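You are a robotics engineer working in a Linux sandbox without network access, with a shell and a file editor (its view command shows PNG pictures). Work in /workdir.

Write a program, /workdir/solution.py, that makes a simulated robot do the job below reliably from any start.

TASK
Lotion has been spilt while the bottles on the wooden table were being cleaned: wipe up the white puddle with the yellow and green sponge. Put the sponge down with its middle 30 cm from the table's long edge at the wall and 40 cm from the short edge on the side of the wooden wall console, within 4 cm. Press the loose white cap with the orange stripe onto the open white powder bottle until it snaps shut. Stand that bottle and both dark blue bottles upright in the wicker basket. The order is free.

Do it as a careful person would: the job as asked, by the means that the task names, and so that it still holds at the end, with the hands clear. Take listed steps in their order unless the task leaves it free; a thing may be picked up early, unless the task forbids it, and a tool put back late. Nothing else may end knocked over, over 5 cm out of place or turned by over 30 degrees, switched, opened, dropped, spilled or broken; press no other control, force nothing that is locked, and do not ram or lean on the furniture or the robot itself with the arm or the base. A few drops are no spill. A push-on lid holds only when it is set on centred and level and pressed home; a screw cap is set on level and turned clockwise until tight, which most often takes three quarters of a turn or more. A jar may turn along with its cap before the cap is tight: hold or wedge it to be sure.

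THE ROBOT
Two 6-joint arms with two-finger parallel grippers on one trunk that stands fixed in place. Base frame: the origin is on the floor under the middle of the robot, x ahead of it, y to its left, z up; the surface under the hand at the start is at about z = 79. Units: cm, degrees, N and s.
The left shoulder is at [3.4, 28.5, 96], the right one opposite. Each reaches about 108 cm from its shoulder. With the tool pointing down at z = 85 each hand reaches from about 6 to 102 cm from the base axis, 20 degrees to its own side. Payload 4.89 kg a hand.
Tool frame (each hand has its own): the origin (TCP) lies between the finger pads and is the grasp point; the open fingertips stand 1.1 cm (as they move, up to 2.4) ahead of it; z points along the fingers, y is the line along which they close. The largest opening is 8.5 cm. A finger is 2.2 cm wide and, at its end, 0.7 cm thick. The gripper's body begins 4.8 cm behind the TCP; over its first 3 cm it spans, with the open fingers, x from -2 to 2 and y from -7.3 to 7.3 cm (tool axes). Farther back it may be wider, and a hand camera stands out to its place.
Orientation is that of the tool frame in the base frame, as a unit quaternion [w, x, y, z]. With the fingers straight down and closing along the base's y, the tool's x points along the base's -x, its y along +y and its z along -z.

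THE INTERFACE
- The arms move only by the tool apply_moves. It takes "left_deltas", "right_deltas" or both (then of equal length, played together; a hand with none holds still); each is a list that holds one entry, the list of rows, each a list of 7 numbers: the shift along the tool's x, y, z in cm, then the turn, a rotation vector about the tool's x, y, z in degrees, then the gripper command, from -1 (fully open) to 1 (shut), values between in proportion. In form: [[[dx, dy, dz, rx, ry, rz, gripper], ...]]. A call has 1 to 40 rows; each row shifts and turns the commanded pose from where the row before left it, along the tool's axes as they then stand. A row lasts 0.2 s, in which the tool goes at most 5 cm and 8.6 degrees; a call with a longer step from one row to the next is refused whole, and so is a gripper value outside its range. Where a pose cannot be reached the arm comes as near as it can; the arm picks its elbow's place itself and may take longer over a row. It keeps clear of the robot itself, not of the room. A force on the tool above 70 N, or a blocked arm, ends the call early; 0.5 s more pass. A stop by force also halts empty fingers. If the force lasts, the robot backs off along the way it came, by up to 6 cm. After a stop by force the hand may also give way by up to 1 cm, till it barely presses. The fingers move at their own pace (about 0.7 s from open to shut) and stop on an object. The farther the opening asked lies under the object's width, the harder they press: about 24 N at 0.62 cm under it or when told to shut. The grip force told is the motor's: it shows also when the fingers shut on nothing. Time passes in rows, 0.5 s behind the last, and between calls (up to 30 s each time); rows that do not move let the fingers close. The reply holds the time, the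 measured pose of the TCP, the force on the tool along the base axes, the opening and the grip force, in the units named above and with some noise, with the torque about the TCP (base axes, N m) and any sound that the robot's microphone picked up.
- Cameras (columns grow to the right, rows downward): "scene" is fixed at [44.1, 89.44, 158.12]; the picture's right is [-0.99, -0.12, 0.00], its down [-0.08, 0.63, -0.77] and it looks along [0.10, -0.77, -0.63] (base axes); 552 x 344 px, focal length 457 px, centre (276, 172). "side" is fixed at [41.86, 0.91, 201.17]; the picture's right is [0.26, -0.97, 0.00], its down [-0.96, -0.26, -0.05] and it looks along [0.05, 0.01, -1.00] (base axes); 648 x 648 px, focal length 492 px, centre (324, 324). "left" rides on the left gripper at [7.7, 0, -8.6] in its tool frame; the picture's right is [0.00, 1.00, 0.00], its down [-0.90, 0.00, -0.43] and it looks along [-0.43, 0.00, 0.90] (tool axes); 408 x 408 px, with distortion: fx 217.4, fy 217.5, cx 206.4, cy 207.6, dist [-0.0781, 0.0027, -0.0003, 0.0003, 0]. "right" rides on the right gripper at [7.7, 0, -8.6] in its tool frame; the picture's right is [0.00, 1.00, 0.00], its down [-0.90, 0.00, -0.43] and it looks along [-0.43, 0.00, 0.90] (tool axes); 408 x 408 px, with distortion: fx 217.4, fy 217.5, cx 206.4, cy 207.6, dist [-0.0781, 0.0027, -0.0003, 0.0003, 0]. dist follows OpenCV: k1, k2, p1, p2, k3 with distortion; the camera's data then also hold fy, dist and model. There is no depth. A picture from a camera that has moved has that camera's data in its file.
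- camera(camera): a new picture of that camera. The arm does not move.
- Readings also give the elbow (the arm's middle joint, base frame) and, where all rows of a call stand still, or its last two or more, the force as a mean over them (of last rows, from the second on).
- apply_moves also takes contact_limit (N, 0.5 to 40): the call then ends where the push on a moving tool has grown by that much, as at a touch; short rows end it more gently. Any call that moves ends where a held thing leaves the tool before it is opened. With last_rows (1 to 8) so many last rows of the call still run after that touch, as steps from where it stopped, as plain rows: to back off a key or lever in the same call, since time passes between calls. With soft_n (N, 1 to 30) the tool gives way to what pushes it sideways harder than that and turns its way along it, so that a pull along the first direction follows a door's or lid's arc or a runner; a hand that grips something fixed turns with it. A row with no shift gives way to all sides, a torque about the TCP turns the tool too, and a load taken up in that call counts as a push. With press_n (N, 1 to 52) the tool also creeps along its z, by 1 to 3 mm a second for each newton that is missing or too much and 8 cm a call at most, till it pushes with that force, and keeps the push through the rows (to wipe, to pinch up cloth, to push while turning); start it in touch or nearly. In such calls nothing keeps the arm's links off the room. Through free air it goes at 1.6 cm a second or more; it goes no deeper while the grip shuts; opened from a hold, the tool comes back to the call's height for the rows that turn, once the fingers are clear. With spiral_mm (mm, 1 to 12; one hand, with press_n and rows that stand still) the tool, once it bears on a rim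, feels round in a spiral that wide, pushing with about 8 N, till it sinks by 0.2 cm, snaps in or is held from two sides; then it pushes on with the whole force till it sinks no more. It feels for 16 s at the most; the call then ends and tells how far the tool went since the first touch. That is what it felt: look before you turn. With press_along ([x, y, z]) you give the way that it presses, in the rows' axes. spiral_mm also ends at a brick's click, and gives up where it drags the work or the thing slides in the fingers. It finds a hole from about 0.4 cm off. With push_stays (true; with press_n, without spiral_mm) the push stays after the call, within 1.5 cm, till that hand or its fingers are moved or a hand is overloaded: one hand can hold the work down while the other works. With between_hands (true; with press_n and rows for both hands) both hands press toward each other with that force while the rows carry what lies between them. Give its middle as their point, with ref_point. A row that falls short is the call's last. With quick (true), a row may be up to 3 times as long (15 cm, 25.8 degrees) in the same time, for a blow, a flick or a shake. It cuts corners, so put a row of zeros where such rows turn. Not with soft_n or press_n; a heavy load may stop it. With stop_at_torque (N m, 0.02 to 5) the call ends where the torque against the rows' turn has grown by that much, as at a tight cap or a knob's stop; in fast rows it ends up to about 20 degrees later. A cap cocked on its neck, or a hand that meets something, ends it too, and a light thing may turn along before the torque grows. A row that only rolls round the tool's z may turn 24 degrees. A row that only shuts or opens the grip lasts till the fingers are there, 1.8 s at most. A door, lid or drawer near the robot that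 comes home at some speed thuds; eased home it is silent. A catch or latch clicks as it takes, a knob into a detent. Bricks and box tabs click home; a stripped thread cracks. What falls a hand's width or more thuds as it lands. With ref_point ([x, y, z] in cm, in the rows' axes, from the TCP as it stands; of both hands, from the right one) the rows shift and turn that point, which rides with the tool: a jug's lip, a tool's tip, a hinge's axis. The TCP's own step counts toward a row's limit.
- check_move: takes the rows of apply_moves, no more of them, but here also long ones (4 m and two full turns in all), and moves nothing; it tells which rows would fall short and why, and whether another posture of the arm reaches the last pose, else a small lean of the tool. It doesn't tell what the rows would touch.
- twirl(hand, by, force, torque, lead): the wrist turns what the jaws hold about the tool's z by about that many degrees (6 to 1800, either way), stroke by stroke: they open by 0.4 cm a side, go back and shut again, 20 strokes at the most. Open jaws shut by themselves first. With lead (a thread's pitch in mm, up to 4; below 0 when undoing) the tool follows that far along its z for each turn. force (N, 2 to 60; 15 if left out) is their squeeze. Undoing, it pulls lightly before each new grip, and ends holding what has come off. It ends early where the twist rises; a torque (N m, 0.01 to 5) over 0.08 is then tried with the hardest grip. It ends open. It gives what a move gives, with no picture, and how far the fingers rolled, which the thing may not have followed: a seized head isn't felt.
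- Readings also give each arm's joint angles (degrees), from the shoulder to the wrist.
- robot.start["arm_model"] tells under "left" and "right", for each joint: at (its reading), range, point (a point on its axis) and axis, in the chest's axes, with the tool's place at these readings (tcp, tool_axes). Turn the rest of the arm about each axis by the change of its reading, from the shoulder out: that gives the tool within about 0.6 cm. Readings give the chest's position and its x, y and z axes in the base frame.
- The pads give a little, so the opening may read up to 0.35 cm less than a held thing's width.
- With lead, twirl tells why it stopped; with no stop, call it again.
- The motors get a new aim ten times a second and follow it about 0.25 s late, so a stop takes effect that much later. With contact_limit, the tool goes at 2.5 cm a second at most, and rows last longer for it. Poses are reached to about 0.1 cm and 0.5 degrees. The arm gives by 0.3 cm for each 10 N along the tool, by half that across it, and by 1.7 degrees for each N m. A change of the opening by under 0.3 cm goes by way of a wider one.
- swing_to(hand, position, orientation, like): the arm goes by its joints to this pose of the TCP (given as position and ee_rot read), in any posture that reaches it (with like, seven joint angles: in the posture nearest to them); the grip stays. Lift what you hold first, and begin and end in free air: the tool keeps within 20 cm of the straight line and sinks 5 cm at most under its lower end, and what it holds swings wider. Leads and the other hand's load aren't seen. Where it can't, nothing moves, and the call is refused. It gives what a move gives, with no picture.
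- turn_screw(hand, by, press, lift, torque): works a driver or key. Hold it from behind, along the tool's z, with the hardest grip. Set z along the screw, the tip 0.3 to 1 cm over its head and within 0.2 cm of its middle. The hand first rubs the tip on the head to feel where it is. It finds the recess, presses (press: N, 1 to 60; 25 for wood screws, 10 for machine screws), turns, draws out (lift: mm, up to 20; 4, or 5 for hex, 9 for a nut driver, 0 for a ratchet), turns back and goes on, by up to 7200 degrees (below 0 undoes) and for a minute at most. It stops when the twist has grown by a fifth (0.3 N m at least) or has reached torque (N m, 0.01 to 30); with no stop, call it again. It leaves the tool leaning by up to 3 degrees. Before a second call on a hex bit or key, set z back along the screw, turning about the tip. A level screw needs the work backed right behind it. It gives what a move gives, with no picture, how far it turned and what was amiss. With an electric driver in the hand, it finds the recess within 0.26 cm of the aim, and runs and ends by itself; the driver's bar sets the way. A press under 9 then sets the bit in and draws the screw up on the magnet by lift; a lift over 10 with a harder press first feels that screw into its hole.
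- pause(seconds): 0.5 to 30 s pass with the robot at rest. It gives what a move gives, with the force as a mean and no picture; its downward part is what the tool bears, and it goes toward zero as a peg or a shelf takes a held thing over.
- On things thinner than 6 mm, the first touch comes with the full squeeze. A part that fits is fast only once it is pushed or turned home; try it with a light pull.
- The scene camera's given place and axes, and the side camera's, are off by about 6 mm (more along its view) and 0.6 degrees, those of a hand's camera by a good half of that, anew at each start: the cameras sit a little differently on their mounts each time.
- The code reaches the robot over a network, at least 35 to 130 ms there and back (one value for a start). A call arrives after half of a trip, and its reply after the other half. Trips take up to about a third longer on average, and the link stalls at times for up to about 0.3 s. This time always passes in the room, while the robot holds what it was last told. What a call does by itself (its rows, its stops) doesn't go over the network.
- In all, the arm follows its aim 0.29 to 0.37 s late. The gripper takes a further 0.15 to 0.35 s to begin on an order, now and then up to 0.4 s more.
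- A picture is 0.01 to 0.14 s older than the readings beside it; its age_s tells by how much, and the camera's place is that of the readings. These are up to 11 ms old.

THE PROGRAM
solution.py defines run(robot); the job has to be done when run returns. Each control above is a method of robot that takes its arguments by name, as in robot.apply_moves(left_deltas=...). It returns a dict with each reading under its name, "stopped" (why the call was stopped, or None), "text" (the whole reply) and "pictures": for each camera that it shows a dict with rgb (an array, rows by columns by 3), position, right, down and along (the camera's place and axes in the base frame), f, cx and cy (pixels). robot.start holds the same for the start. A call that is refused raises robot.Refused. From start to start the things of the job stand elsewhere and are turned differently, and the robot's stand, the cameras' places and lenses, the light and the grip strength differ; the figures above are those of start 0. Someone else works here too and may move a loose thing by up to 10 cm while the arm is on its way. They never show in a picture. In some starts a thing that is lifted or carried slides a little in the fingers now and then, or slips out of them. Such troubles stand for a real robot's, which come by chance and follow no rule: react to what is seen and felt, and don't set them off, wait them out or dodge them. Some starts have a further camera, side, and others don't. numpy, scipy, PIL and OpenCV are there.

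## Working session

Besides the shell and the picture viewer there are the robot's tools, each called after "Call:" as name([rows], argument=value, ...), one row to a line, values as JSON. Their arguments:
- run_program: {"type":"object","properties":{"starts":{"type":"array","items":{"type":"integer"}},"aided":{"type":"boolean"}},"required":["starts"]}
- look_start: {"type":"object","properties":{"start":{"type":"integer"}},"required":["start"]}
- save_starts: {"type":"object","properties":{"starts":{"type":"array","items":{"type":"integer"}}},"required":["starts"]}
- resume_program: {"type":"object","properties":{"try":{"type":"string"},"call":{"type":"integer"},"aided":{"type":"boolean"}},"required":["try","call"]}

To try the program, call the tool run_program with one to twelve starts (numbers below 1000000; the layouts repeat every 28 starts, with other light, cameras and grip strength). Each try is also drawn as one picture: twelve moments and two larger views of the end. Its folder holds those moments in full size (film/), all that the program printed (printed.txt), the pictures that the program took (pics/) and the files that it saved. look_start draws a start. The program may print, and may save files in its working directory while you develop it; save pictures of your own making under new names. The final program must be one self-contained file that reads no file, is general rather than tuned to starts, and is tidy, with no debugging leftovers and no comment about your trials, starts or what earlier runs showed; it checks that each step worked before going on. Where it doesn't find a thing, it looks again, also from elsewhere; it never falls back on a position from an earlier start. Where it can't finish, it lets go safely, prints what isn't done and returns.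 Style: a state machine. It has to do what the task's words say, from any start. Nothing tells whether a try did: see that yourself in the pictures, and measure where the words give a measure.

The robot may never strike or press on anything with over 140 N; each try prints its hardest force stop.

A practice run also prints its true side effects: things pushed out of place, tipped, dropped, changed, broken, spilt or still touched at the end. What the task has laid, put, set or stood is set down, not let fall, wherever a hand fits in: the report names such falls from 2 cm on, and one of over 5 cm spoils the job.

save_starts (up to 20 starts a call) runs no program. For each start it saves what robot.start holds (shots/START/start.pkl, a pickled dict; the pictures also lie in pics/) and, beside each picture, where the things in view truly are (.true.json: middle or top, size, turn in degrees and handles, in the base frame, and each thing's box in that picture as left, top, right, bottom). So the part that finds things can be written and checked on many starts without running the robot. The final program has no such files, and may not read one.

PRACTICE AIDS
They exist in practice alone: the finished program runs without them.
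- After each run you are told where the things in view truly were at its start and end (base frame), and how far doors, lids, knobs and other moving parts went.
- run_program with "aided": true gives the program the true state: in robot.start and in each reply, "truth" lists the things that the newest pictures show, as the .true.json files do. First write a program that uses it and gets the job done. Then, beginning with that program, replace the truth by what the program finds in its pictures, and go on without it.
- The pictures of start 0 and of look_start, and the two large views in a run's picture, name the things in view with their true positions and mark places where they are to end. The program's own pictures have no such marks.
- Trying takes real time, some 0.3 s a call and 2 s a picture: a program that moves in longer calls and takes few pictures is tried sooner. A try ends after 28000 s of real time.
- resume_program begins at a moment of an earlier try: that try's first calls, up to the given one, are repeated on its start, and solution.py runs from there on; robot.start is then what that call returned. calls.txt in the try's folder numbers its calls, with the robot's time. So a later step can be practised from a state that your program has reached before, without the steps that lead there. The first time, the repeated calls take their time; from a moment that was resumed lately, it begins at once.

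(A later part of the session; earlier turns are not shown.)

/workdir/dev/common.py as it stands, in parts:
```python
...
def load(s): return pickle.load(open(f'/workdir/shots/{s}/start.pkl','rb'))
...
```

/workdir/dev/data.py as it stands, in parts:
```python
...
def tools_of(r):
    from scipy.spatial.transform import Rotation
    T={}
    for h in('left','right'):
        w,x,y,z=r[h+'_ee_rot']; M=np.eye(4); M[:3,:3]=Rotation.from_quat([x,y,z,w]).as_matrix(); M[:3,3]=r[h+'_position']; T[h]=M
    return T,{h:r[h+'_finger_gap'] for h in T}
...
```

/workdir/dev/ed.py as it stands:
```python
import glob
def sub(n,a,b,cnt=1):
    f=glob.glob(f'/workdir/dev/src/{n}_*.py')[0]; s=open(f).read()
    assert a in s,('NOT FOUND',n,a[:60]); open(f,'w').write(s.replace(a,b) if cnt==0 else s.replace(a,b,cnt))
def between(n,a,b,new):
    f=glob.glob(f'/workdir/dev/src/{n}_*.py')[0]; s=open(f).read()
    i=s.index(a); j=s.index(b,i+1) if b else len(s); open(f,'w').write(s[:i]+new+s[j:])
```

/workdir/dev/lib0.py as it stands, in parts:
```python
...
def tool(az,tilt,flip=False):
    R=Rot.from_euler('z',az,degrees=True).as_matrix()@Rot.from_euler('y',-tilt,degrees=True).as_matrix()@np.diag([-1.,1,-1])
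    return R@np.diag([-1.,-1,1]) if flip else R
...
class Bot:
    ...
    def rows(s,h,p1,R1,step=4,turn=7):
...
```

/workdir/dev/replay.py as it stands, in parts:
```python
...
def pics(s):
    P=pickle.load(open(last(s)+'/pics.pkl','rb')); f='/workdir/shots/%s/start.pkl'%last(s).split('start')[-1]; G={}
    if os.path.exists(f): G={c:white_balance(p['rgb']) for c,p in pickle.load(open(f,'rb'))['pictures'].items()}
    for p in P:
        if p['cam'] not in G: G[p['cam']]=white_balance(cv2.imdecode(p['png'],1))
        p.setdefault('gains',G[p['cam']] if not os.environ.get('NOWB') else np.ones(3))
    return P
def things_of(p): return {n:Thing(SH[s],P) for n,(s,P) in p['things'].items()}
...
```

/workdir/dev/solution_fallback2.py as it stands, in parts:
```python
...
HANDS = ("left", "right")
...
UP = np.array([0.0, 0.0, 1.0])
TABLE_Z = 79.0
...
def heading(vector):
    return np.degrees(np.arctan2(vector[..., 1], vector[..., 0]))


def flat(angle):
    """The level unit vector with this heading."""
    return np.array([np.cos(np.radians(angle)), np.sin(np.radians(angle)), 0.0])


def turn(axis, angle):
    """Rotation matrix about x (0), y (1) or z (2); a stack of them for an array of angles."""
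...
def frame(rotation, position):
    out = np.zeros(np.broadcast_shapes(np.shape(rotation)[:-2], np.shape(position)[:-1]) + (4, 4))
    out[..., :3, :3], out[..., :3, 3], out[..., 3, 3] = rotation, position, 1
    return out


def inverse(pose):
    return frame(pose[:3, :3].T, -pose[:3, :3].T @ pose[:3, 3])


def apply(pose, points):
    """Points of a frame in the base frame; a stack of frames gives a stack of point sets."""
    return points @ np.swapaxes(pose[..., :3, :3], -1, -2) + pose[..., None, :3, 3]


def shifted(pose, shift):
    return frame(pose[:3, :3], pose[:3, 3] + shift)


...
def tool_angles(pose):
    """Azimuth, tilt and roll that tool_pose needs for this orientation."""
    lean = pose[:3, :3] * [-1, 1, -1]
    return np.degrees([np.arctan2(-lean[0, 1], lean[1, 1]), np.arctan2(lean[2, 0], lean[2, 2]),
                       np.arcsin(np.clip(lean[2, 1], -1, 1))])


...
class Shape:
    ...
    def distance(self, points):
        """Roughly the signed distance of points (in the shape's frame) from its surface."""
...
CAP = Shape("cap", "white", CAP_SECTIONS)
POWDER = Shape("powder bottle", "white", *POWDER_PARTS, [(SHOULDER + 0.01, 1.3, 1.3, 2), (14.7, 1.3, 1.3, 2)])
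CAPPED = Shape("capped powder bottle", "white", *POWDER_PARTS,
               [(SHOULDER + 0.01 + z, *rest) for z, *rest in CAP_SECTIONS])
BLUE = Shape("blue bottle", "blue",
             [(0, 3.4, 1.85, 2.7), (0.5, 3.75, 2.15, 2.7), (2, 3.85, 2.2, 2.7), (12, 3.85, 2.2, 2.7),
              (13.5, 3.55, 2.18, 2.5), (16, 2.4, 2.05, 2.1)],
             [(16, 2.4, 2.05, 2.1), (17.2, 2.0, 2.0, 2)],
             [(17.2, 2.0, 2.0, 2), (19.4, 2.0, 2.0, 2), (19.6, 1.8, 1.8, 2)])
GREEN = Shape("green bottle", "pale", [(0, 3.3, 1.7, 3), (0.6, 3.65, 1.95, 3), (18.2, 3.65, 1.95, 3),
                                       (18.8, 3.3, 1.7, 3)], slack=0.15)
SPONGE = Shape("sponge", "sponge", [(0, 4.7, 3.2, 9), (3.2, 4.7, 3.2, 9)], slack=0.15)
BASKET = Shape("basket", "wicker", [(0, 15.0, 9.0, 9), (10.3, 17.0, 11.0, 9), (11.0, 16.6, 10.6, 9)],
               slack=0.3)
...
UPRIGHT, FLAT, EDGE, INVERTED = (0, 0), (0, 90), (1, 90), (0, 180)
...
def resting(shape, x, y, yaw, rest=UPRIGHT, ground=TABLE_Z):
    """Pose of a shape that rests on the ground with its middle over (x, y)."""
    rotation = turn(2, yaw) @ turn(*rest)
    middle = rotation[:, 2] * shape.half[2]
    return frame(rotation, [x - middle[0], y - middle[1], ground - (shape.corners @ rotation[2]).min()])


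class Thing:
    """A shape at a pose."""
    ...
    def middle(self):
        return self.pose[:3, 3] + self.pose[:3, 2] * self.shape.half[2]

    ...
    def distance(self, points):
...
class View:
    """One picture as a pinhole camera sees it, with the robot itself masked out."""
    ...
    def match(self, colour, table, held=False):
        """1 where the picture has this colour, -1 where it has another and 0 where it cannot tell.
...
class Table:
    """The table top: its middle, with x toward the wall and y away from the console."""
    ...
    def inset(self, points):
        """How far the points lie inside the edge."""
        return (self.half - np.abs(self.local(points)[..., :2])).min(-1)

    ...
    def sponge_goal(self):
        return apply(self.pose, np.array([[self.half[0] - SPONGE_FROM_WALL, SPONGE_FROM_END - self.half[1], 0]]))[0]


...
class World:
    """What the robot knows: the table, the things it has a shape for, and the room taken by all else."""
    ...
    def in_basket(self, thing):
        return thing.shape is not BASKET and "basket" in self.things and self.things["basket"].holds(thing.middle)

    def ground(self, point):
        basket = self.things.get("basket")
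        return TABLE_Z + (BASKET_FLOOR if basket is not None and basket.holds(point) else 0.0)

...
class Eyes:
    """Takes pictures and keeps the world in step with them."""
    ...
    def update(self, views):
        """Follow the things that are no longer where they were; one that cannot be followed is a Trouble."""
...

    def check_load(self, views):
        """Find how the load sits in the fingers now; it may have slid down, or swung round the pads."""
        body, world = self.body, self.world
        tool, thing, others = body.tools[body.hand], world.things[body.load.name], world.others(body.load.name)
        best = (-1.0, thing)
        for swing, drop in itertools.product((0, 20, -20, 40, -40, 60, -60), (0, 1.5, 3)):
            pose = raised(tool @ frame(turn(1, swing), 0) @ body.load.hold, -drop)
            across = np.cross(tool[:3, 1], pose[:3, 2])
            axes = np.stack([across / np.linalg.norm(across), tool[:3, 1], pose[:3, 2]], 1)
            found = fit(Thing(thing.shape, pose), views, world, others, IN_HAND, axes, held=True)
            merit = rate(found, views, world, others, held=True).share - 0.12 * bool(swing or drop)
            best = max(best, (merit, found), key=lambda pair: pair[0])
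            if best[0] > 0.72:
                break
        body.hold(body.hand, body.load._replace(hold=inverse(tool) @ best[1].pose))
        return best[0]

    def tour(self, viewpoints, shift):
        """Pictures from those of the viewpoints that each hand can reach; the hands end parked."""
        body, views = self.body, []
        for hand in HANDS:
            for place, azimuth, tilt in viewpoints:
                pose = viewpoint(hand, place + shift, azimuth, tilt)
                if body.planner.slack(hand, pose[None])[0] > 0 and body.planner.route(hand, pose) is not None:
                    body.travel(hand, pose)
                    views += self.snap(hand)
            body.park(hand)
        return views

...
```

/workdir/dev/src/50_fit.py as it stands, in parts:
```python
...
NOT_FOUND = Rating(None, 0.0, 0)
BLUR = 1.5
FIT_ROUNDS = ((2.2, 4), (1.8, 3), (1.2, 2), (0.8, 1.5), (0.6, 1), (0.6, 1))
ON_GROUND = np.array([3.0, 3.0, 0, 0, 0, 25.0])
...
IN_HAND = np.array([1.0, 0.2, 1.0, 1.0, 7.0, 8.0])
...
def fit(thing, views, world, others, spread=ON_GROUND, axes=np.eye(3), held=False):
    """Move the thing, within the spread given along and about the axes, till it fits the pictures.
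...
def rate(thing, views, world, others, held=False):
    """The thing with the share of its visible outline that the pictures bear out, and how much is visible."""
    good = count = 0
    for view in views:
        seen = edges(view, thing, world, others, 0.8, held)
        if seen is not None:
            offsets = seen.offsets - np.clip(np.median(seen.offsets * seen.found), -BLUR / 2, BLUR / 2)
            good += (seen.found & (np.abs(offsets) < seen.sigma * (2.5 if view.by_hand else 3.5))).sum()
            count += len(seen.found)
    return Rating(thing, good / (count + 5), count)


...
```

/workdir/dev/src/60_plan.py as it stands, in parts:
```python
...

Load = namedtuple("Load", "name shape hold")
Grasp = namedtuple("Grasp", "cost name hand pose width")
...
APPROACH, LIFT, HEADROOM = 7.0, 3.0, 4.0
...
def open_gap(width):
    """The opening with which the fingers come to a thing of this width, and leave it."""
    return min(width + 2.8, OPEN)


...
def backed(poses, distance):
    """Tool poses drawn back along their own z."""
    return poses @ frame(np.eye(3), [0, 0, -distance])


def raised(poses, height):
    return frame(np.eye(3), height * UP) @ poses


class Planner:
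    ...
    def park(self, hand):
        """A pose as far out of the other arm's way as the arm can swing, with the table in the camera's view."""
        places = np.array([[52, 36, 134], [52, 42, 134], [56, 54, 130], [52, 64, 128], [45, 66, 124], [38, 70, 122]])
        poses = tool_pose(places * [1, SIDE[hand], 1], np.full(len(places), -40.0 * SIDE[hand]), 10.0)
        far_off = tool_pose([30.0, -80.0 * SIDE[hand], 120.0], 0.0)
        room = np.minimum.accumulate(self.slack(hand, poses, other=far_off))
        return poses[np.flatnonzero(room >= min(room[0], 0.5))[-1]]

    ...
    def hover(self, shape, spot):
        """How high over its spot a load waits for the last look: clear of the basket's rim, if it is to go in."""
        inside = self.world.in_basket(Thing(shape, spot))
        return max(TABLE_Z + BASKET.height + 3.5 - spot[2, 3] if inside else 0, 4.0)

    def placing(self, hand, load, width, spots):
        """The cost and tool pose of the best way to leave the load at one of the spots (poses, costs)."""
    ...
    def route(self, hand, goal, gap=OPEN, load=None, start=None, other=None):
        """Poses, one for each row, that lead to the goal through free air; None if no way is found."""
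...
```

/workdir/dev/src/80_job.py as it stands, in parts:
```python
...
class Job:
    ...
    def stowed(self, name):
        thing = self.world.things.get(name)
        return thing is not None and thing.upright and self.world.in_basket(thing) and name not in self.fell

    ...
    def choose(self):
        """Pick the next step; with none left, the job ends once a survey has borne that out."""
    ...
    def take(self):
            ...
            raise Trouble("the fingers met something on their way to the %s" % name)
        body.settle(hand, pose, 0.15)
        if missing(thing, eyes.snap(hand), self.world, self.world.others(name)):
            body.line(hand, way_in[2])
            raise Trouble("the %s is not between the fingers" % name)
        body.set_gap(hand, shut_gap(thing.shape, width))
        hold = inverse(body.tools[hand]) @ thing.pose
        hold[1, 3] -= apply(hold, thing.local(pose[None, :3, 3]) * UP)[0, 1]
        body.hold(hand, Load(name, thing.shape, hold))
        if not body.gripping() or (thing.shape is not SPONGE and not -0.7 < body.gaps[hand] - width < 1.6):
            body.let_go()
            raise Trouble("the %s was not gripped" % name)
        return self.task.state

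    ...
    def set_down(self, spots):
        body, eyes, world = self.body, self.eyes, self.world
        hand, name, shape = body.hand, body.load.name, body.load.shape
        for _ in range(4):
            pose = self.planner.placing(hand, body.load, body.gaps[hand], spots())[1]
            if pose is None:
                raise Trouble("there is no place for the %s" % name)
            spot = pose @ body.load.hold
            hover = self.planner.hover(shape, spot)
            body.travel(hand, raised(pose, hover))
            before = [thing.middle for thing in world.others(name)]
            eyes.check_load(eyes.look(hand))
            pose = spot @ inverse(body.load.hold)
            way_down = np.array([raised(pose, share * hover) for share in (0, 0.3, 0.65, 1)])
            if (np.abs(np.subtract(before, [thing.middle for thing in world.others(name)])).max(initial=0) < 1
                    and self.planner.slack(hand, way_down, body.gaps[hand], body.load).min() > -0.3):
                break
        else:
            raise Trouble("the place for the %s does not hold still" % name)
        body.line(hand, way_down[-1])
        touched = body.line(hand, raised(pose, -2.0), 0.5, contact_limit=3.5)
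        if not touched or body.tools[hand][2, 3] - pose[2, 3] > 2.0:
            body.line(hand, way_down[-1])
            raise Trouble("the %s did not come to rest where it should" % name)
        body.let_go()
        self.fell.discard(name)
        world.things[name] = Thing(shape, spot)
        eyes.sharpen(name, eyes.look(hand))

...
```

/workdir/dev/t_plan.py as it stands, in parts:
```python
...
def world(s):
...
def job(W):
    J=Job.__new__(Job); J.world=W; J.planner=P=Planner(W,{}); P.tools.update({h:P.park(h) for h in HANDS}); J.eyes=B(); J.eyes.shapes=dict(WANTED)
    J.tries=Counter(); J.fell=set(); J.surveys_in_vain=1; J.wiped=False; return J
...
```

View /workdir/dev/m1.png

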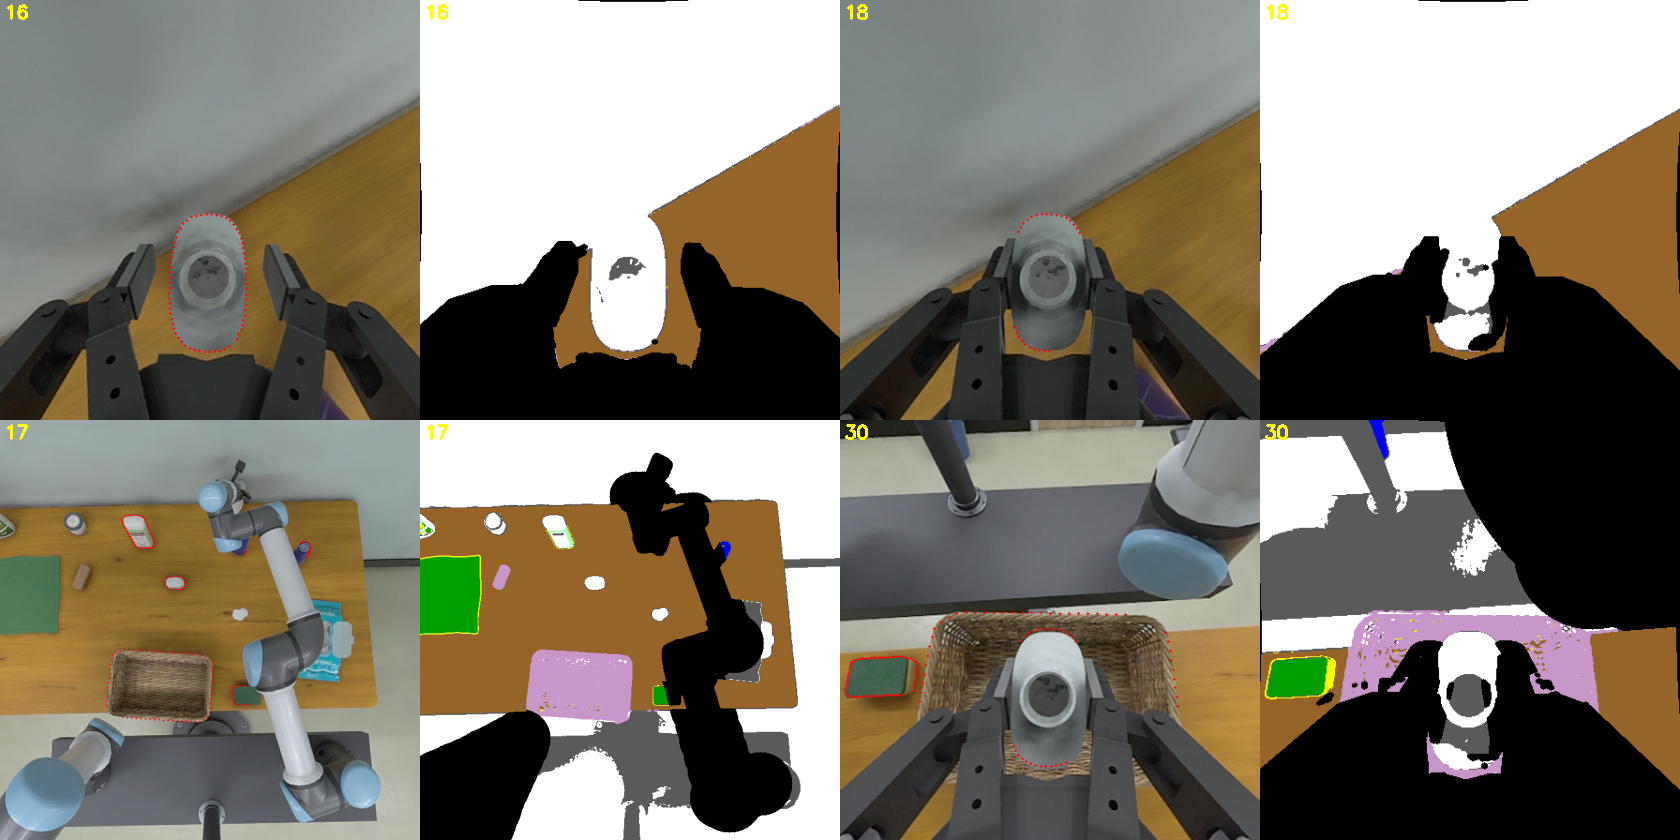

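```bash
cd /workdir/dev; cat > t_load_collect.py <<'E'
"collect every load check of the logged runs"
from replay import *
import re
out=[]
for d in sorted(glob.glob('/workdir/runs/0*')):
    if not os.path.exists(d+'/pics.pkl') or not os.path.exists(d+'/log.txt') or int(d.split('/')[-1][:3])<17: continue
    L=open(d+'/log.txt').read().splitlines()
    try: P=pics(d.split('/')[-1])
    except Exception as e: print(d,e); continue
    if not P or 'things' not in P[0]: continue
    tab=None; state=''
    for i,l in enumerate(L):
        m=re.match(r'    table \[(.*?)\]',l)
        if m: tab=eval(m[1])
        if l.startswith('=='): state=l
        if l.startswith('    load '):
            idx=[]; k=i-1
            while re.match(r'\d+ pic',L[k]): idx.insert(0,int(L[k].split()[-1])); k-=1
            if idx and tab: out.append(dict(run=d.split('/')[-1],pics=[P[k] for k in idx],tab=tab,log=L[i]+L[i+1],state=state,idx=idx))
print(len(out)); pickle.dump(out,open('loads.pkl','wb'))
E
python t_load_collect.py; ls -la loads.pkl
```

```text
357
-rw-r--r-- 1 agent agent 347774523 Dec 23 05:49 loads.pkl
```

```bash
cd /workdir/dev; cat > t_load.py <<'E'
from replay import *
from types import SimpleNamespace as NS
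D=pickle.load(open('loads.pkl','rb'))
class B:
    def hold(s,h,l): s.load=l; s.W.things[l.name]=Thing(l.shape,s.tools[h]@l.hold)
def setup(d,slide=0,swing=0):
    p=d['pics'][-1]; W=World(); W.table=Table(frame(np.eye(3),[*d['tab'],TABLE_Z])); W.things=things_of(p); name=p['load']; t=W.things[name]
    b=B(); b.W=W; b.hand=p['cam']; b.tools,gaps=tools_of(p['read']); tool=b.tools[b.hand]
    pose=raised(tool@frame(turn(1,-swing),0)@inverse(tool)@t.pose,slide)
    b.hold(b.hand,Load(name,t.shape,inverse(tool)@pose))
    V=[View(q['cam'],dict(q,rgb=cv2.imdecode(q['png'],1)),q['mount'],q['gains'],b.tools,gaps,[W.things[name]]) for q in d['pics']]
    E=Eyes.__new__(Eyes); E.body=b; E.world=W
    T=[x for q in d['pics'] for x in (q['truth'] or [])]
    size={BLUE:7.7,POWDER:7.3,CAPPED:7.3,CAP:7.0}.get(t.shape)
    c=[x for x in T if 'centre' in x and (x.get('size',[0])[0]==size or (t.shape is SPONGE and x['name']=='sponge'))]
    mid=lambda t:t.pose[:3,3]+t.pose[:3,2]*{BLUE:9.4,CAPPED:7.35}.get(t.shape,t.shape.half[2])
    x=min(c,key=lambda x:np.linalg.norm(mid(t)-x['centre'])) if c else None
    if x and np.linalg.norm(mid(t)-x['centre'])>8: x=None
    return E,V,name,t,x,mid
if __name__=='__main__':
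    slide=float(sys.argv[1]); swing=float(sys.argv[2]); step=int(sys.argv[3]); rows=[]
    for k,d in list(enumerate(D))[::step]:
        if '028_start513' not in d['run'] and False: continue
        if not d['pics'][-1]['load']: continue
        E,V,name,t,x,mid=setup(d,slide,swing)
        if (slide or swing) and t.shape.height<10: continue
        m=E.check_load(V); n=E.world.things[name]
        ref=np.array(x['centre']) if x else mid(t)
        e0=np.linalg.norm(mid(t)-ref); e=np.linalg.norm(mid(n)-ref); rows.append((t.shape.name,e0,e,bool(x)))
        if e>0.9 or e0>0.9: print(k,d['run'],d['idx'],name,'truth' if x else 'no truth','before %.1f after %.1f'%(e0,e),'lean %.0f -> %.0f'%(t.lean,n.lean),x and x.get('tilt'),'merit %.2f'%m,'tilt %.0f'%tool_angles(E.body.tools[E.body.hand])[1])
    for s in set(r[0] for r in rows):
        a=np.array([r[1:3] for r in rows if r[0]==s and r[3]])
        if len(a): print(s,len(a),'mean before %.2f after %.2f'%tuple(a.mean(0)),'p90',np.percentile(a,90,axis=0).round(2))
E
time python t_load.py 0 0 1
```

```text
76 019_start312 [18, 19, 20] powder bottle truth before 1.0 after 0.4 lean 0 -> 1 2 merit 0.90 tilt 30
104 019_start323 [45, 46, 47] other blue bottle truth before 0.1 after 0.9 lean 0 -> 1 0 merit 0.93 tilt 30
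121 021_start309 [18, 19, 20] powder bottle truth before 0.1 after 1.1 lean 0 -> 0 0 merit 0.87 tilt 15
156 021_start325 [17, 18, 19] powder bottle truth before 1.2 after 0.2 lean 0 -> 1 1 merit 0.95 tilt -0
188 025_start404 [35, 36, 37] blue bottle truth before 0.9 after 0.2 lean 0 -> 0 1 merit 0.89 tilt 30
214 025_start414 [48, 49, 50] other blue bottle truth before 3.0 after 0.3 lean 0 -> 0 0 merit 0.88 tilt 15
215 025_start414 [71, 72, 73] other blue bottle truth before 3.0 after 0.7 lean 0 -> 0 0 merit 0.81 tilt 1
230 025_start422 [36, 37] other blue bottle truth before 2.4 after 0.4 lean 0 -> 1 0 merit 0.96 tilt 15
241 026_start120 [20, 21, 22] powder bottle truth before 1.2 after 0.1 lean 0 -> 0 0 merit 0.91 tilt 1
243 026_start120 [37, 38, 39] other blue bottle truth before 1.9 after 0.0 lean 0 -> 1 0 merit 0.93 tilt 15
329 028_start513 [17, 18] powder bottle truth before 0.1 after 4.1 lean 0 -> 41 0 merit 0.69 tilt -40
330 028_start513 [22, 23] powder bottle truth before 0.1 after 4.0 lean 0 -> 41 0 merit 0.69 tilt -40
332 028_start513 [29, 30] powder bottle truth before 0.2 after 1.7 lean 0 -> 18 1 merit 0.67 tilt -41
341 029_start512 [30, 31, 32] blue bottle truth before 1.7 after 0.2 lean 0 -> 1 0 merit 0.96 tilt 15
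350 029_start512 [92, 93, 94] powder bottle truth before 1.1 after 0.1 lean 0 -> 0 0 merit 0.94 tilt -0
356 029_start512 [131, 132, 133] powder bottle truth before 0.9 after 0.1 lean 0 -> 1 0 merit 0.95 tilt 0
capped powder bottle 11 mean before 0.11 after 0.20 p90 [0.15 0.25]
powder bottle 76 mean before 0.18 after 0.31 p90 [0.41 0.31]
blue bottle 149 mean before 0.28 after 0.34 p90 [0.52 0.63]
cap 65 mean before 0.13 after 0.13 p90 [0.27 0.2 ]
sponge 56 mean before 0.47 after 0.22 p90 [0.55 0.34]
real	0m34.138s
user	0m33.752s
sys	0m1.052s
```

```bash
cd /workdir/dev; cp -r src src_v5; python - <<'E'
from ed import *
between(75,"    def check_load(self, views):","    def tour(",'''    def check_load(self, views):
        """Find how the load sits in the fingers now; it may have slid down or, if taken lying, swung round the pads.

        The old hold stands unless the pictures speak against it; a new one has to be borne out by them.
        """
        body, world = self.body, self.world
        tool, thing, others = body.tools[body.hand], world.things[body.load.name], world.others(body.load.name)
        best = (-1.0, thing)
        for swing, drop in itertools.product((0, 20, -20, 40, -40, 60, -60) if body.load.tipped else (0,), (0, 1.5, 3)):
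            pose = raised(tool @ frame(turn(1, swing), 0) @ body.load.hold, -drop)
            across = np.cross(tool[:3, 1], pose[:3, 2])
            axes = np.stack([across / np.linalg.norm(across), tool[:3, 1], pose[:3, 2]], 1)
            found = fit(Thing(thing.shape, pose), views, world, others, IN_HAND, axes, held=True)
            _, share, count = rate(found, views, world, others, held=True)
            merit = share + (-0.12 if swing or drop else FEW_POINTS / (count + FEW_POINTS))
            best = max(best, (merit, found), key=lambda pair: pair[0])
            if best[0] > 0.78:
                break
        body.hold(body.hand, body.load._replace(hold=inverse(tool) @ best[1].pose))
        return best[0]

''')
sub(50,"good / (count + 5), count)","good / (count + FEW_POINTS), count)")
sub(50,"BLUR = 1.5\n","BLUR, FEW_POINTS = 1.5, 5\n")
sub(60,'Load = namedtuple("Load", "name shape hold")','Load = namedtuple("Load", "name shape hold tipped", defaults=[False])')
sub(80,"body.hold(hand, Load(name, thing.shape, hold))","body.hold(hand, Load(name, thing.shape, hold, not thing.upright))")
E
sed -i 's/b.hold(b.hand,Load(name,t.shape,inverse(tool)@pose))/b.hold(b.hand,Load(name,t.shape,inverse(tool)@pose,bool(swing)))/' t_load.py
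python t_load.py 0 0 1; echo SLIDE3; python t_load.py 3 0 1; echo SLIDE1.5;  python t_load.py 1.7 0 1
```

```text
76 019_start312 [18, 19, 20] powder bottle truth before 1.0 after 0.4 lean 0 -> 1 2 merit 0.95 tilt 30
104 019_start323 [45, 46, 47] other blue bottle truth before 0.1 after 0.9 lean 0 -> 1 0 merit 0.98 tilt 30
121 021_start309 [18, 19, 20] powder bottle truth before 0.1 after 1.1 lean 0 -> 0 0 merit 0.91 tilt 15
156 021_start325 [17, 18, 19] powder bottle truth before 1.2 after 0.2 lean 0 -> 1 1 merit 0.99 tilt -0
188 025_start404 [35, 36, 37] blue bottle truth before 0.9 after 0.2 lean 0 -> 0 1 merit 0.93 tilt 30
214 025_start414 [48, 49, 50] other blue bottle truth before 3.0 after 0.3 lean 0 -> 0 0 merit 0.92 tilt 15
215 025_start414 [71, 72, 73] other blue bottle truth before 3.0 after 0.7 lean 0 -> 0 0 merit 0.81 tilt 1
230 025_start422 [36, 37] other blue bottle truth before 2.4 after 0.4 lean 0 -> 1 0 merit 1.00 tilt 15
241 026_start120 [20, 21, 22] powder bottle truth before 1.2 after 0.1 lean 0 -> 0 0 merit 0.95 tilt 1
243 026_start120 [37, 38, 39] other blue bottle truth before 1.9 after 0.0 lean 0 -> 1 0 merit 0.97 tilt 15
341 029_start512 [30, 31, 32] blue bottle truth before 1.7 after 0.2 lean 0 -> 1 0 merit 0.99 tilt 15
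350 029_start512 [92, 93, 94] powder bottle truth before 1.1 after 0.1 lean 0 -> 0 0 merit 1.00 tilt -0
356 029_start512 [131, 132, 133] powder bottle truth before 0.9 after 0.1 lean 0 -> 1 0 merit 1.00 tilt 0
cap 65 mean before 0.13 after 0.12 p90 [0.27 0.19]
blue bottle 149 mean before 0.28 after 0.34 p90 [0.52 0.63]
sponge 56 mean before 0.47 after 0.22 p90 [0.55 0.34]
capped powder bottle 11 mean before 0.11 after 0.20 p90 [0.15 0.25]
powder bottle 76 mean before 0.18 after 0.19 p90 [0.41 0.3 ]
SLIDE3
21 017_start203 [57, 58] powder bottle truth before 0.1 after 2.1 lean 0 -> 2 0 merit 0.97 tilt 0
25 017_start203 [94, 95] blue bottle truth before 0.1 after 1.7 lean 0 -> 4 1 merit 0.83 tilt 15
76 019_start312 [18, 19, 20] powder bottle truth before 1.0 after 0.5 lean 0 -> 2 2 merit 0.91 tilt 30
81 019_start313 [18, 19, 20] powder bottle truth before 0.1 after 1.0 lean 0 -> 7 0 merit 0.95 tilt 30
101 019_start323 [18, 19, 20] powder bottle truth before 0.1 after 1.6 lean 0 -> 6 0 merit 1.00 tilt 15
103 019_start323 [35, 36, 37] blue bottle truth before 0.3 after 1.9 lean 0 -> 5 0 merit 1.00 tilt 15
156 021_start325 [17, 18, 19] powder bottle truth before 1.2 after 0.1 lean 0 -> 1 1 merit 0.83 tilt -0
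176 025_start401 [18, 19, 20] powder bottle truth before 0.1 after 2.3 lean 0 -> 3 0 merit 1.00 tilt -40
179 025_start401 [45, 46, 47] blue bottle truth before 0.1 after 3.1 lean 0 -> 2 0 merit 0.97 tilt 0
188 025_start404 [35, 36, 37] blue bottle truth before 0.9 after 0.2 lean 0 -> 1 1 merit 0.92 tilt 30
194 025_start406 [36, 37] blue bottle truth before 0.1 after 1.0 lean 0 -> 3 0 merit 0.89 tilt 0
214 025_start414 [48, 49, 50] other blue bottle truth before 3.0 after 0.3 lean 0 -> 0 0 merit 0.76 tilt 15
215 025_start414 [71, 72, 73] other blue bottle truth before 3.0 after 5.1 lean 0 -> 9 0 merit 0.82 tilt 1
230 025_start422 [36, 37] other blue bottle truth before 2.4 after 0.3 lean 0 -> 1 0 merit 0.84 tilt 15
241 026_start120 [20, 21, 22] powder bottle truth before 1.2 after 0.1 lean 0 -> 0 0 merit 0.80 tilt 1
243 026_start120 [37, 38, 39] other blue bottle truth before 1.9 after 0.1 lean 0 -> 1 0 merit 0.80 tilt 15
250 026_start203 [21, 22, 23] powder bottle truth before 0.1 after 2.1 lean 0 -> 5 0 merit 0.90 tilt 0
253 026_start203 [41, 42, 43] blue bottle truth before 0.5 after 1.0 lean 0 -> 4 1 merit 0.77 tilt 14
265 026_start422 [17, 18] powder bottle truth before 0.1 after 2.2 lean 0 -> 3 0 merit 0.97 tilt -0
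268 026_start422 [31, 32] blue bottle truth before 0.1 after 2.3 lean 0 -> 4 0 merit 0.97 tilt -0
270 026_start422 [40, 41] other blue bottle truth before 0.1 after 2.0 lean 0 -> 5 0 merit 0.90 tilt 15
292 026_start462 [38, 39, 40] blue bottle truth before 0.1 after 1.6 lean 0 -> 5 0 merit 0.81 tilt 30
305 026_start464 [17, 18] powder bottle truth before 0.0 after 1.9 lean 0 -> 1 0 merit 1.00 tilt 0
329 028_start513 [17, 18] powder bottle truth before 0.1 after 2.8 lean 0 -> 2 0 merit 1.00 tilt -40
330 028_start513 [22, 23] powder bottle truth before 0.1 after 2.8 lean 0 -> 2 0 merit 1.00 tilt -40
331 028_start513 [27, 28] powder bottle truth before 0.1 after 2.8 lean 0 -> 2 0 merit 1.00 tilt -40
332 028_start513 [29, 30] powder bottle truth before 0.2 after 2.9 lean 0 -> 5 1 merit 0.80 tilt -41
335 028_start513 [43, 44] blue bottle truth before 0.2 after 2.1 lean 0 -> 6 0 merit 0.96 tilt 15
337 028_start513 [52, 53] other blue bottle truth before 0.3 after 1.9 lean 0 -> 1 2 merit 1.00 tilt 1
339 029_start512 [17, 18, 19] other blue bottle truth before 0.0 after 1.8 lean 0 -> 4 0 merit 0.90 tilt 15
341 029_start512 [30, 31, 32] blue bottle truth before 1.7 after 0.4 lean 0 -> 1 0 merit 0.86 tilt 15
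345 029_start512 [63, 64, 65] powder bottle truth before 0.1 after 2.2 lean 0 -> 0 0 merit 0.78 tilt -0
347 029_start512 [76, 77, 78] powder bottle truth before 0.1 after 1.7 lean 0 -> 1 0 merit 0.90 tilt -0
349 029_start512 [89, 90, 91] powder bottle truth before 0.0 after 2.2 lean 0 -> 4 0 merit 0.92 tilt -0
350 029_start512 [92, 93, 94] powder bottle truth before 1.1 after 0.1 lean 0 -> 0 0 merit 0.82 tilt -0
351 029_start512 [102, 103, 104] powder bottle truth before 0.1 after 2.0 lean 0 -> 1 0 merit 0.89 tilt -0
352 029_start512 [105, 106, 107] powder bottle truth before 0.1 after 2.1 lean 0 -> 5 0 merit 1.00 tilt -0
353 029_start512 [115, 116, 117] powder bottle truth before 0.1 after 2.3 lean 0 -> 4 0 merit 0.97 tilt 0
354 029_start512 [118, 119, 120] powder bottle truth before 0.1 after 1.8 lean 0 -> 1 0 merit 0.89 tilt 0
355 029_start512 [128, 129, 130] powder bottle truth before 0.1 after 1.9 lean 0 -> 1 0 merit 0.91 tilt 0
356 029_start512 [131, 132, 133] powder bottle truth before 0.9 after 3.0 lean 0 -> 1 0 merit 0.85 tilt 0
blue bottle 149 mean before 0.28 after 0.38 p90 [0.52 0.53]
capped powder bottle 11 mean before 0.11 after 0.23 p90 [0.15 0.38]
powder bottle 76 mean before 0.18 after 0.74 p90 [0.41 2.23]
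SLIDE1.5
76 019_start312 [18, 19, 20] powder bottle truth before 1.0 after 0.1 lean 0 -> 1 2 merit 0.97 tilt 30
156 021_start325 [17, 18, 19] powder bottle truth before 1.2 after 0.1 lean 0 -> 1 1 merit 0.98 tilt -0
179 025_start401 [45, 46, 47] blue bottle truth before 0.1 after 1.4 lean 0 -> 0 0 merit 0.97 tilt 0
188 025_start404 [35, 36, 37] blue bottle truth before 0.9 after 0.2 lean 0 -> 0 1 merit 0.93 tilt 30
214 025_start414 [48, 49, 50] other blue bottle truth before 3.0 after 0.2 lean 0 -> 0 0 merit 0.79 tilt 15
215 025_start414 [71, 72, 73] other blue bottle truth before 3.0 after 4.2 lean 0 -> 5 0 merit 0.82 tilt 1
230 025_start422 [36, 37] other blue bottle truth before 2.4 after 0.3 lean 0 -> 1 0 merit 0.91 tilt 15
241 026_start120 [20, 21, 22] powder bottle truth before 1.2 after 0.1 lean 0 -> 0 0 merit 0.94 tilt 1
243 026_start120 [37, 38, 39] other blue bottle truth before 1.9 after 0.2 lean 0 -> 1 0 merit 0.92 tilt 15
305 026_start464 [17, 18] powder bottle truth before 0.0 after 1.1 lean 0 -> 1 0 merit 0.92 tilt 0
329 028_start513 [17, 18] powder bottle truth before 0.1 after 1.5 lean 0 -> 1 0 merit 1.00 tilt -40
330 028_start513 [22, 23] powder bottle truth before 0.1 after 1.5 lean 0 -> 1 0 merit 1.00 tilt -40
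331 028_start513 [27, 28] powder bottle truth before 0.1 after 1.5 lean 0 -> 1 0 merit 1.00 tilt -40
332 028_start513 [29, 30] powder bottle truth before 0.2 after 1.1 lean 0 -> 1 1 merit 0.63 tilt -41
339 029_start512 [17, 18, 19] other blue bottle truth before 0.0 after 0.9 lean 0 -> 2 0 merit 0.72 tilt 15
341 029_start512 [30, 31, 32] blue bottle truth before 1.7 after 0.2 lean 0 -> 1 0 merit 0.99 tilt 15
350 029_start512 [92, 93, 94] powder bottle truth before 1.1 after 0.2 lean 0 -> 0 0 merit 0.82 tilt -0
356 029_start512 [131, 132, 133] powder bottle truth before 0.9 after 0.1 lean 0 -> 0 0 merit 0.83 tilt 0
powder bottle 76 mean before 0.18 after 0.26 p90 [0.41 0.56]
capped powder bottle 11 mean before 0.11 after 0.16 p90 [0.15 0.24]
blue bottle 149 mean before 0.28 after 0.31 p90 [0.52 0.53]
```

```bash
cd /workdir/dev; python - <<'E'
from ed import *
sub(80,"body.tools[hand][2, 3] - pose[2, 3] > 2.0:","body.tools[hand][2, 3] - pose[2, 3] > 3.0:")
E
python t_load.py 0 30 3 | tail -22; cat h_drop.py; cat t_plan.py
```

```text
0 017_start200 [48, 49] other blue bottle truth before 0.1 after 0.9 lean 52 -> 48 53 merit 0.79 tilt 3
30 017_start204 [68, 69, 70] other blue bottle truth before 0.2 after 1.3 lean 0 -> 2 0 merit 0.79 tilt 15
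36 017_start205 [64, 65] other blue bottle truth before 0.1 after 1.1 lean 1 -> 1 1 merit 0.76 tilt 15
84 019_start313 [45, 46, 47] blue bottle truth before 0.3 after 0.9 lean 0 -> 2 0 merit 0.77 tilt 15
108 019_start326 [35, 36, 37] other blue bottle truth before 0.1 after 0.9 lean 0 -> 1 0 merit 0.76 tilt 15
138 021_start316 [34, 35, 36] other blue bottle truth before 0.1 after 1.4 lean 0 -> 2 0 merit 0.77 tilt 15
156 021_start325 [17, 18, 19] powder bottle truth before 1.2 after 0.2 lean 0 -> 1 1 merit 0.83 tilt -0
159 021_start325 [44, 45, 46] blue bottle truth before 0.2 after 1.0 lean 0 -> 3 0 merit 0.75 tilt 30
243 026_start120 [37, 38, 39] other blue bottle truth before 1.9 after 0.1 lean 0 -> 1 0 merit 0.80 tilt 15
306 026_start464 [19, 20] powder bottle truth before 0.0 after 2.3 lean 0 -> 2 1 merit 0.72 tilt 1
330 028_start513 [22, 23] powder bottle truth before 0.1 after 2.2 lean 0 -> 26 0 merit 0.80 tilt -40
blue bottle 50 mean before 0.22 after 0.42 p90 [0.49 0.91]
capped powder bottle 4 mean before 0.10 after 0.29 p90 [0.13 0.34]
powder bottle 27 mean before 0.16 after 0.31 p90 [0.36 0.39]

def HOOK(job):
    b = job.body; R = b.robot
    rng = np.random.default_rng(int(abs(R.start["pictures"]["scene"]["position"][0]) * 1000))
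    names = list(rng.choice(["powder bottle", "cap", "blue bottle", "other blue bottle", "sponge"], 2, replace=False, p=[.25, .3, .2, .15, .1]))
    if rng.random() < 0.5:
        job.eyes.fixed.remove("side"); print("no side")
    travel = b.travel
    def dropping(hand, goal, within=0.7):
        if b.load and b.load.name in names:
            names.remove(b.load.name); f = min(rng.uniform(0.15, 1.25), 1)
            poses = b.planner.route(hand, goal, b.gaps[hand], b.load, b.aims[hand]); n = max(int(f * len(poses)), 2)
            b.play(hand, poses[:max(n - 3, 1)]); print("drop", b.load.name, round(f, 2), _r(job.world.things[b.load.name].middle, 0))
            b.openings[hand] = OPEN; b.play(hand, poses[max(n - 3, 1):n + 2], still=2)
        return travel(hand, goal, within)
    b.travel = dropping
    job.run()
from data import *
import time
exec(source(80))
CL=pickle.load(open('clutter59.pkl','rb'))
class B: pass
def world(s):
    L,tab=layout(s); W=World(); W.table=Table(frame(np.eye(3),tab)); W.clutter=CL[0]; W.clutter_origin=CL[1]+tab
    nb=0
    for k,x,y,yaw in L:
        sh={'blue':BLUE,'green':GREEN,'powder':POWDER,'basket':BASKET,'sponge':SPONGE,'cap':CAP}[k]
        n={'blue':['blue bottle','other blue bottle'][nb%2],'green':'green bottle','powder':'powder bottle'}.get(k,k); nb+=k=='blue'
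        W.things[n]=Thing(sh,resting(sh,x,y,yaw))
    g=level_grid(np.array(tab)+[-7.5,-29.5,0],np.array(tab)+[-2.5,-24.5,0],0.2).reshape(-1,3).astype(float); W.spill=g
    return W
def job(W):
    J=Job.__new__(Job); J.world=W; J.planner=P=Planner(W,{}); P.tools.update({h:P.park(h) for h in HANDS}); J.eyes=B(); J.eyes.shapes=dict(WANTED)
    J.tries=Counter(); J.fell=set(); J.surveys_in_vain=1; J.wiped=False; return J
def simulate(J):
    W,P=J.world,J.planner; out=''
    for _ in range(10):
        if J.choose()!=J.take: break
        t,g=J.task,J.grasp; th=W.things[t.name]; load=Load(t.name,th.shape,inverse(g.pose)@th.pose)
        P.tools.update({h:P.park(h) for h in HANDS})
        c,p=P.placing(g.hand,load,g.width,t.spots()); spot=p@load.hold
        r1=P.route(g.hand,backed(g.pose,APPROACH),open_gap(g.width)); hv=P.lookout(g.hand,load,g.width,p) if t.state==J.cap else raised(p,P.hover(th.shape,spot)); r2=P.route(g.hand,hv,g.width,load,start=raised(g.pose,LIFT))
        if t.state==J.cap and P.route(g.hand,raised(p,3),g.width,load,start=hv) is None: out+=' NOSEAT'
        W.things[t.name]=Thing(th.shape,spot)
        r3=P.route(g.hand,P.park(g.hand),open_gap(g.width),start=backed(p,APPROACH))
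        out+=f' {t.name[:2]}{"*" if t.delay>90 else ""} {g.hand[0]} c{g.cost:.1f}+{c:.1f} t{tool_angles(g.pose)[1]:.0f} w{g.width:.0f}{" @%.0f"%W.things["basket"].local(spot[:3,3])[0] if t.state==J.put and t.name!="sponge" else ""}{"" if all(r is not None for r in (r1,r2,r3)) else " NOROUTE"+str([r is None for r in (r1,r2,r3)])};'
        if t.state==J.cap: del W.things['cap']; J.eyes.shapes['powder bottle']=CAPPED; W.things['powder bottle']=Thing(CAPPED,W.things['powder bottle'].pose)
        if t.state==J.wipe:
            if P.stroke(g.hand,load,4.3,W.spill) is None: out+=' NOSTROKE'
            W.spill=W.spill[:0]; J.wiped=True; W.things['sponge']=Thing(SPONGE,resting(SPONGE,*W.table.sponge_goal[:2],0))
    return out+' '+str(J.undone() or '')
if __name__=='__main__':
  for s in (map(int,sys.argv[1:]) if sys.argv[1:] else range(28)):
    t0=time.time(); print(s,simulate(job(world(s))),round(time.time()-t0),flush=True)
```

```bash
cd /workdir/dev; ls ../runs/029_start512 ../runs/021_start303; grep -h -i "^drop\|Not done\|job is done" ../runs/01[79]_*/printed.txt ../runs/021_*/printed.txt | paste -sd' ' | fold -w 220; cat > t_drop.py <<'E'
"random drop poses, planned offline: python t_drop.py KIND N [seed0]"
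from t_plan import *
def free(W,name,t):
    pts=apply(t.pose,t.shape.skin)
    return min(W.distance(pts+0.3*UP,(name,)).min(),W.table.inset(pts).min())
def scenario(kind,seed):
    rng=np.random.default_rng(seed); lay=int(rng.integers(28)); lay=lay if lay!=23 else 1
    W=world(lay); J=job(W); P=J.planner
    for _ in range(8):
        if J.choose()!=J.take: return None
        t,g=J.task,J.grasp; th=W.things[t.name]; load=Load(t.name,th.shape,inverse(g.pose)@th.pose)
        spot=P.placing(g.hand,load,g.width,t.spots())[1]@load.hold
        if kind in t.name and (kind!='blue' or t.name=='other blue bottle' and J.stowed('blue bottle') or J.stowed('other blue bottle') or rng.random()<.5): break
        W.things[t.name]=Thing(th.shape,spot)
        if t.state==J.cap: del W.things['cap']; J.eyes.shapes['powder bottle']=CAPPED; W.things['powder bottle']=Thing(CAPPED,W.things['powder bottle'].pose)
    name,shape=t.name,th.shape; a,b=th.middle,spot[:3,3]
    rests={CAP:[UPRIGHT,FLAT,FLAT,INVERTED,EDGE],SPONGE:[UPRIGHT,INVERTED,FLAT]}.get(shape,[FLAT,FLAT,FLAT,FLAT,EDGE])
    rest=rests[rng.integers(len(rests))]; inside=rng.random()<0.3 and shape is not SPONGE
    for _ in range(3000):
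        p=(b if inside else a+(b-a)*rng.random())+np.append(rng.normal(0,7,2),0); yaw=rng.uniform(0,360)
        new=Thing(shape,resting(shape,*p[:2],yaw,rest,W.ground(p)))
        if W.in_basket(new)==inside and free(W,name,new)>-0.002: break
    else: return None
    if rng.random()<0.35:
        d=flat(rng.uniform(0,360)) if inside else flat(heading(W.things['basket'].middle-p)+rng.normal(0,25))
        for k in range(1,60):
            n2=Thing(shape,shifted(new.pose,0.25*d))
            if free(W,name,n2)<-0.002: break
            new=n2
    W.things[name]=new; J.fell.add(name); J.tries.clear()
    return J,name,f'lay{lay} {name} rest{rest} {"IN" if inside else "out"} room{free(W,name,new):.1f} at {new.middle[:2].round(0)} yaw{new.yaw:.0f}'
def solve(J,name):
    W,P=J.world,J.planner; out=''
    for _ in range(12):
        P.tools.update({h:P.park(h) for h in HANDS})
        if name=='cap' and J.capped or J.stowed(name) or name=='sponge' and J.wiped: return True,out
        if J.choose()!=J.take: return False,out
        t,g=J.task,J.grasp; th=W.things[t.name]; load=Load(t.name,th.shape,inverse(g.pose)@th.pose)
        c,p=P.placing(g.hand,load,g.width,t.spots()); spot=p@load.hold
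        out+=f' {t.name[:2]}{"*" if t.state==J.relay else ""}'+(f'(c{g.cost:.0f} w{g.width:.0f} ->{Thing(th.shape,spot).lean:.0f})' if t.name==name else '')
        if t.name==name:
            gap=g.gap if hasattr(g,'gap') else open_gap(g.width)
            if P.route(g.hand,backed(g.pose,APPROACH),gap) is None or P.route(g.hand,raised(p,P.hover(th.shape,spot)),g.width,load,start=raised(g.pose,LIFT)) is None:
                out+='NOROUTE'; P.failures.append(g); continue
        W.things[t.name]=Thing(th.shape,spot); J.fell.discard(t.name)
        if t.state==J.cap: del W.things['cap']; J.eyes.shapes['powder bottle']=CAPPED; W.things['powder bottle']=Thing(CAPPED,W.things['powder bottle'].pose)
        if t.state==J.wipe: W.spill=W.spill[:0]; J.wiped=True; W.things['sponge']=Thing(SPONGE,resting(SPONGE,*W.table.sponge_goal[:2],0))
    return False,out
def cached(kind,seed):
    f=f'/workdir/dev/drops/{kind}{seed}.pkl'
    if not os.path.exists(f):
        s=scenario(kind,seed)
        pickle.dump(s and (s[1],s[2],{n:(t.shape.name,t.pose) for n,t in s[0].world.things.items()}),open(f,'wb'))
    s=pickle.load(open(f,'rb'))
    if not s: return None
    name,text,T=s; W=world(int(text.split()[0][3:])); SH={s.name:s for s in (CAP,POWDER,CAPPED,BLUE,GREEN,SPONGE,BASKET)}
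    W.things={n:Thing(SH[s],p) for n,(s,p) in T.items()}; J=job(W); J.eyes.shapes['powder bottle']=W.things['powder bottle'].shape; J.fell.add(name)
    return J,name,text
if __name__=='__main__':
    os.makedirs('drops',exist_ok=True); kind=sys.argv[1]; ok=n=0
    seeds=range(int(sys.argv[2])) if len(sys.argv)==3 else map(int,sys.argv[3:])
    for seed in seeds:
        s=cached(kind,seed)
        if not s: continue
        t0=time.time(); good,out=solve(*s[:2]); ok+=good; n+=1
        if not good or len(sys.argv)>3: print(seed,'OK' if good else 'FAIL',s[2],out,round(time.time()-t0),flush=True)
    print(kind,ok,'of',n)
E
export OMP_NUM_THREADS=1 OPENBLAS_NUM_THREADS=1; (timeout 560 python t_drop.py cap 40 > o1.txt 2>&1 &) ; timeout 560 python t_drop.py blue 30 > o2.txt 2>&1; sleep 5; cat o1.txt o2.txt
```

```text
../runs/021_start303:
calls.txt
film
film.png
log.txt
pics
pics.pkl
printed.txt
solution.py

../runs/029_start512:
calls.txt
film
film.png
log.txt
pics
pics.pkl
printed.txt
solution.py
drop powder bottle 0.33 [91.0, -14.0, 97.0] drop other blue bottle 1 [47.0, 11.0, 109.0] The job is done. drop powder bottle 0.87 [47.0, 17.0, 116.0] drop blue bottle 0.26 [91.0, -34.0, 100.0] The job is done. drop powde
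r bottle 0.34 [86.0, -10.0, 106.0] drop cap 0.68 [80.0, 2.0, 97.0] The job is done. drop powder bottle 0.62 [74.0, 13.0, 101.0] drop cap 0.52 [61.0, 8.0, 97.0] The job is done. drop powder bottle 0.46 [71.0, 27.0, 101.0]
 drop cap 0.24 [67.0, 12.0, 85.0] The job is done. drop cap 0.32 [70.0, 12.0, 85.0] drop other blue bottle 0.83 [55.0, 5.0, 104.0] The job is done. drop powder bottle 0.43 [63.0, 11.0, 95.0] drop other blue bottle 0.71 [
69.0, 4.0, 103.0] The job is done. drop powder bottle 1 [30.0, 48.0, 101.0] drop cap 0.99 [65.0, 2.0, 85.0] The job is done. Not done: standing the powder bottle in the basket; standing the blue bottle in the basket. The
 job is done. The job is done. The job is done. The job is done. The job is done. The job is done. The job is done. The job is done. The job is done. The job is done. Not done: everything, since the table was not found. 
The job is done. Not done: everything, since the table was not found. The job is done. The job is done. The job is done. The job is done. The job is done. The job is done. The job is done. The job is done. The job is don
e. The job is done.
0 FAIL lay1 cap rest(0, 180) IN room0.1 at [51. 13.] yaw-67  bl ot sp po* po po* po po* po 22
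3 FAIL lay22 cap rest(0, 0) IN room0.4 at [45. 28.] yaw34  bl ot sp po* po po* po po* po 21
4 FAIL lay20 cap rest(1, 90) out room-0.0 at [50. 10.] yaw-164  bl ot sp po* po po* po po* po 10
5 FAIL lay18 cap rest(1, 90) out room1.0 at [65. 26.] yaw138  bl ot sp po* po po* po po* po 9
9 FAIL lay11 cap rest(1, 90) IN room-0.0 at [57. 10.] yaw175  ot bl sp po* po po* po po* po 5
10 FAIL lay21 cap rest(1, 90) IN room-0.0 at [37. 16.] yaw-175  bl ot sp po* po po* po po* po 20
12 FAIL lay17 cap rest(0, 90) out room8.0 at [70. 21.] yaw83  ot bl sp po* po po* po po* po 10
13 FAIL lay25 cap rest(1, 90) out room0.2 at [50. 26.] yaw-5  bl ot sp po* po* po* 12
14 FAIL lay4 cap rest(1, 90) out room0.2 at [43. 22.] yaw-39  bl ot sp po* po po* po po* po 11
15 FAIL lay26 cap rest(0, 180) out room2.5 at [93.  8.] yaw-9  bl po ot ca(c44 w7 ->90) sp po* po po* po po* po 31
17 FAIL lay20 cap rest(1, 90) IN room1.5 at [38. 17.] yaw77  sp bl ot* po* po ot* po* po ot* po* po 7
19 FAIL lay16 cap rest(0, 90) out room2.8 at [64. 16.] yaw-101  bl ot sp po* po po* po po* po 10
20 FAIL lay24 cap rest(0, 90) out room3.6 at [52. 16.] yaw26  bl ot sp po* po po* po po* po 8
21 FAIL lay8 cap rest(0, 180) out room0.9 at [60. 26.] yaw-7  bl ot sp po* po po* po po* po 11
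22 FAIL lay21 cap rest(0, 90) IN room0.0 at [39. 23.] yaw165  sp bl ot* po* po ot* po* po ot* po* po 8
23 FAIL lay1 cap rest(0, 180) out room8.0 at [75. 14.] yaw169  bl ot ca(c42 w7 ->90) sp po* po po* po po* po 10
0 FAIL lay1 other blue bottle rest(0, 90) IN room-0.0 at [56.  7.] yaw-31  bl sp 2
1 FAIL lay13 other blue bottle rest(0, 90) IN room-0.0 at [35. 43.] yaw-162  sp 0
3 FAIL lay22 blue bottle rest(0, 90) out room-0.0 at [51. 33.] yaw172  ot sp 1
6 FAIL lay12 other blue bottle rest(0, 90) out room-0.0 at [ 50. -11.] yaw-117  bl sp* sp* sp* 4
12 FAIL lay17 blue bottle rest(0, 90) IN room-0.0 at [37. 35.] yaw-19  sp 0
15 FAIL lay26 blue bottle rest(0, 90) out room-0.0 at [75. 31.] yaw-101  sp 0
16 FAIL lay15 blue bottle rest(0, 90) IN room-0.0 at [36. 34.] yaw139  ot sp 1
17 FAIL lay20 blue bottle rest(1, 90) out room2.7 at [61. 12.] yaw-140  ot sp 2
19 FAIL lay16 other blue bottle rest(0, 90) IN room-0.0 at [49. 32.] yaw-101  sp 0
20 FAIL lay24 blue bottle rest(0, 90) IN room-0.0 at [34. -5.] yaw-110  ot sp 1
22 FAIL lay21 blue bottle rest(0, 90) IN room-0.0 at [34. 27.] yaw18  ot sp 1
23 FAIL lay1 blue bottle rest(0, 90) IN room-0.0 at [35. 15.] yaw-165  sp 0
24 FAIL lay10 blue bottle rest(0, 90) out room-0.0 at [53. 16.] yaw-45  ot sp 2
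25 FAIL lay14 blue bottle rest(0, 90) IN room-0.0 at [55. 11.] yaw44  ot sp 2
27 FAIL lay0 blue bottle rest(0, 90) IN room-0.0 at [45. 11.] yaw65  ot sp 2
blue 15 of 30
```

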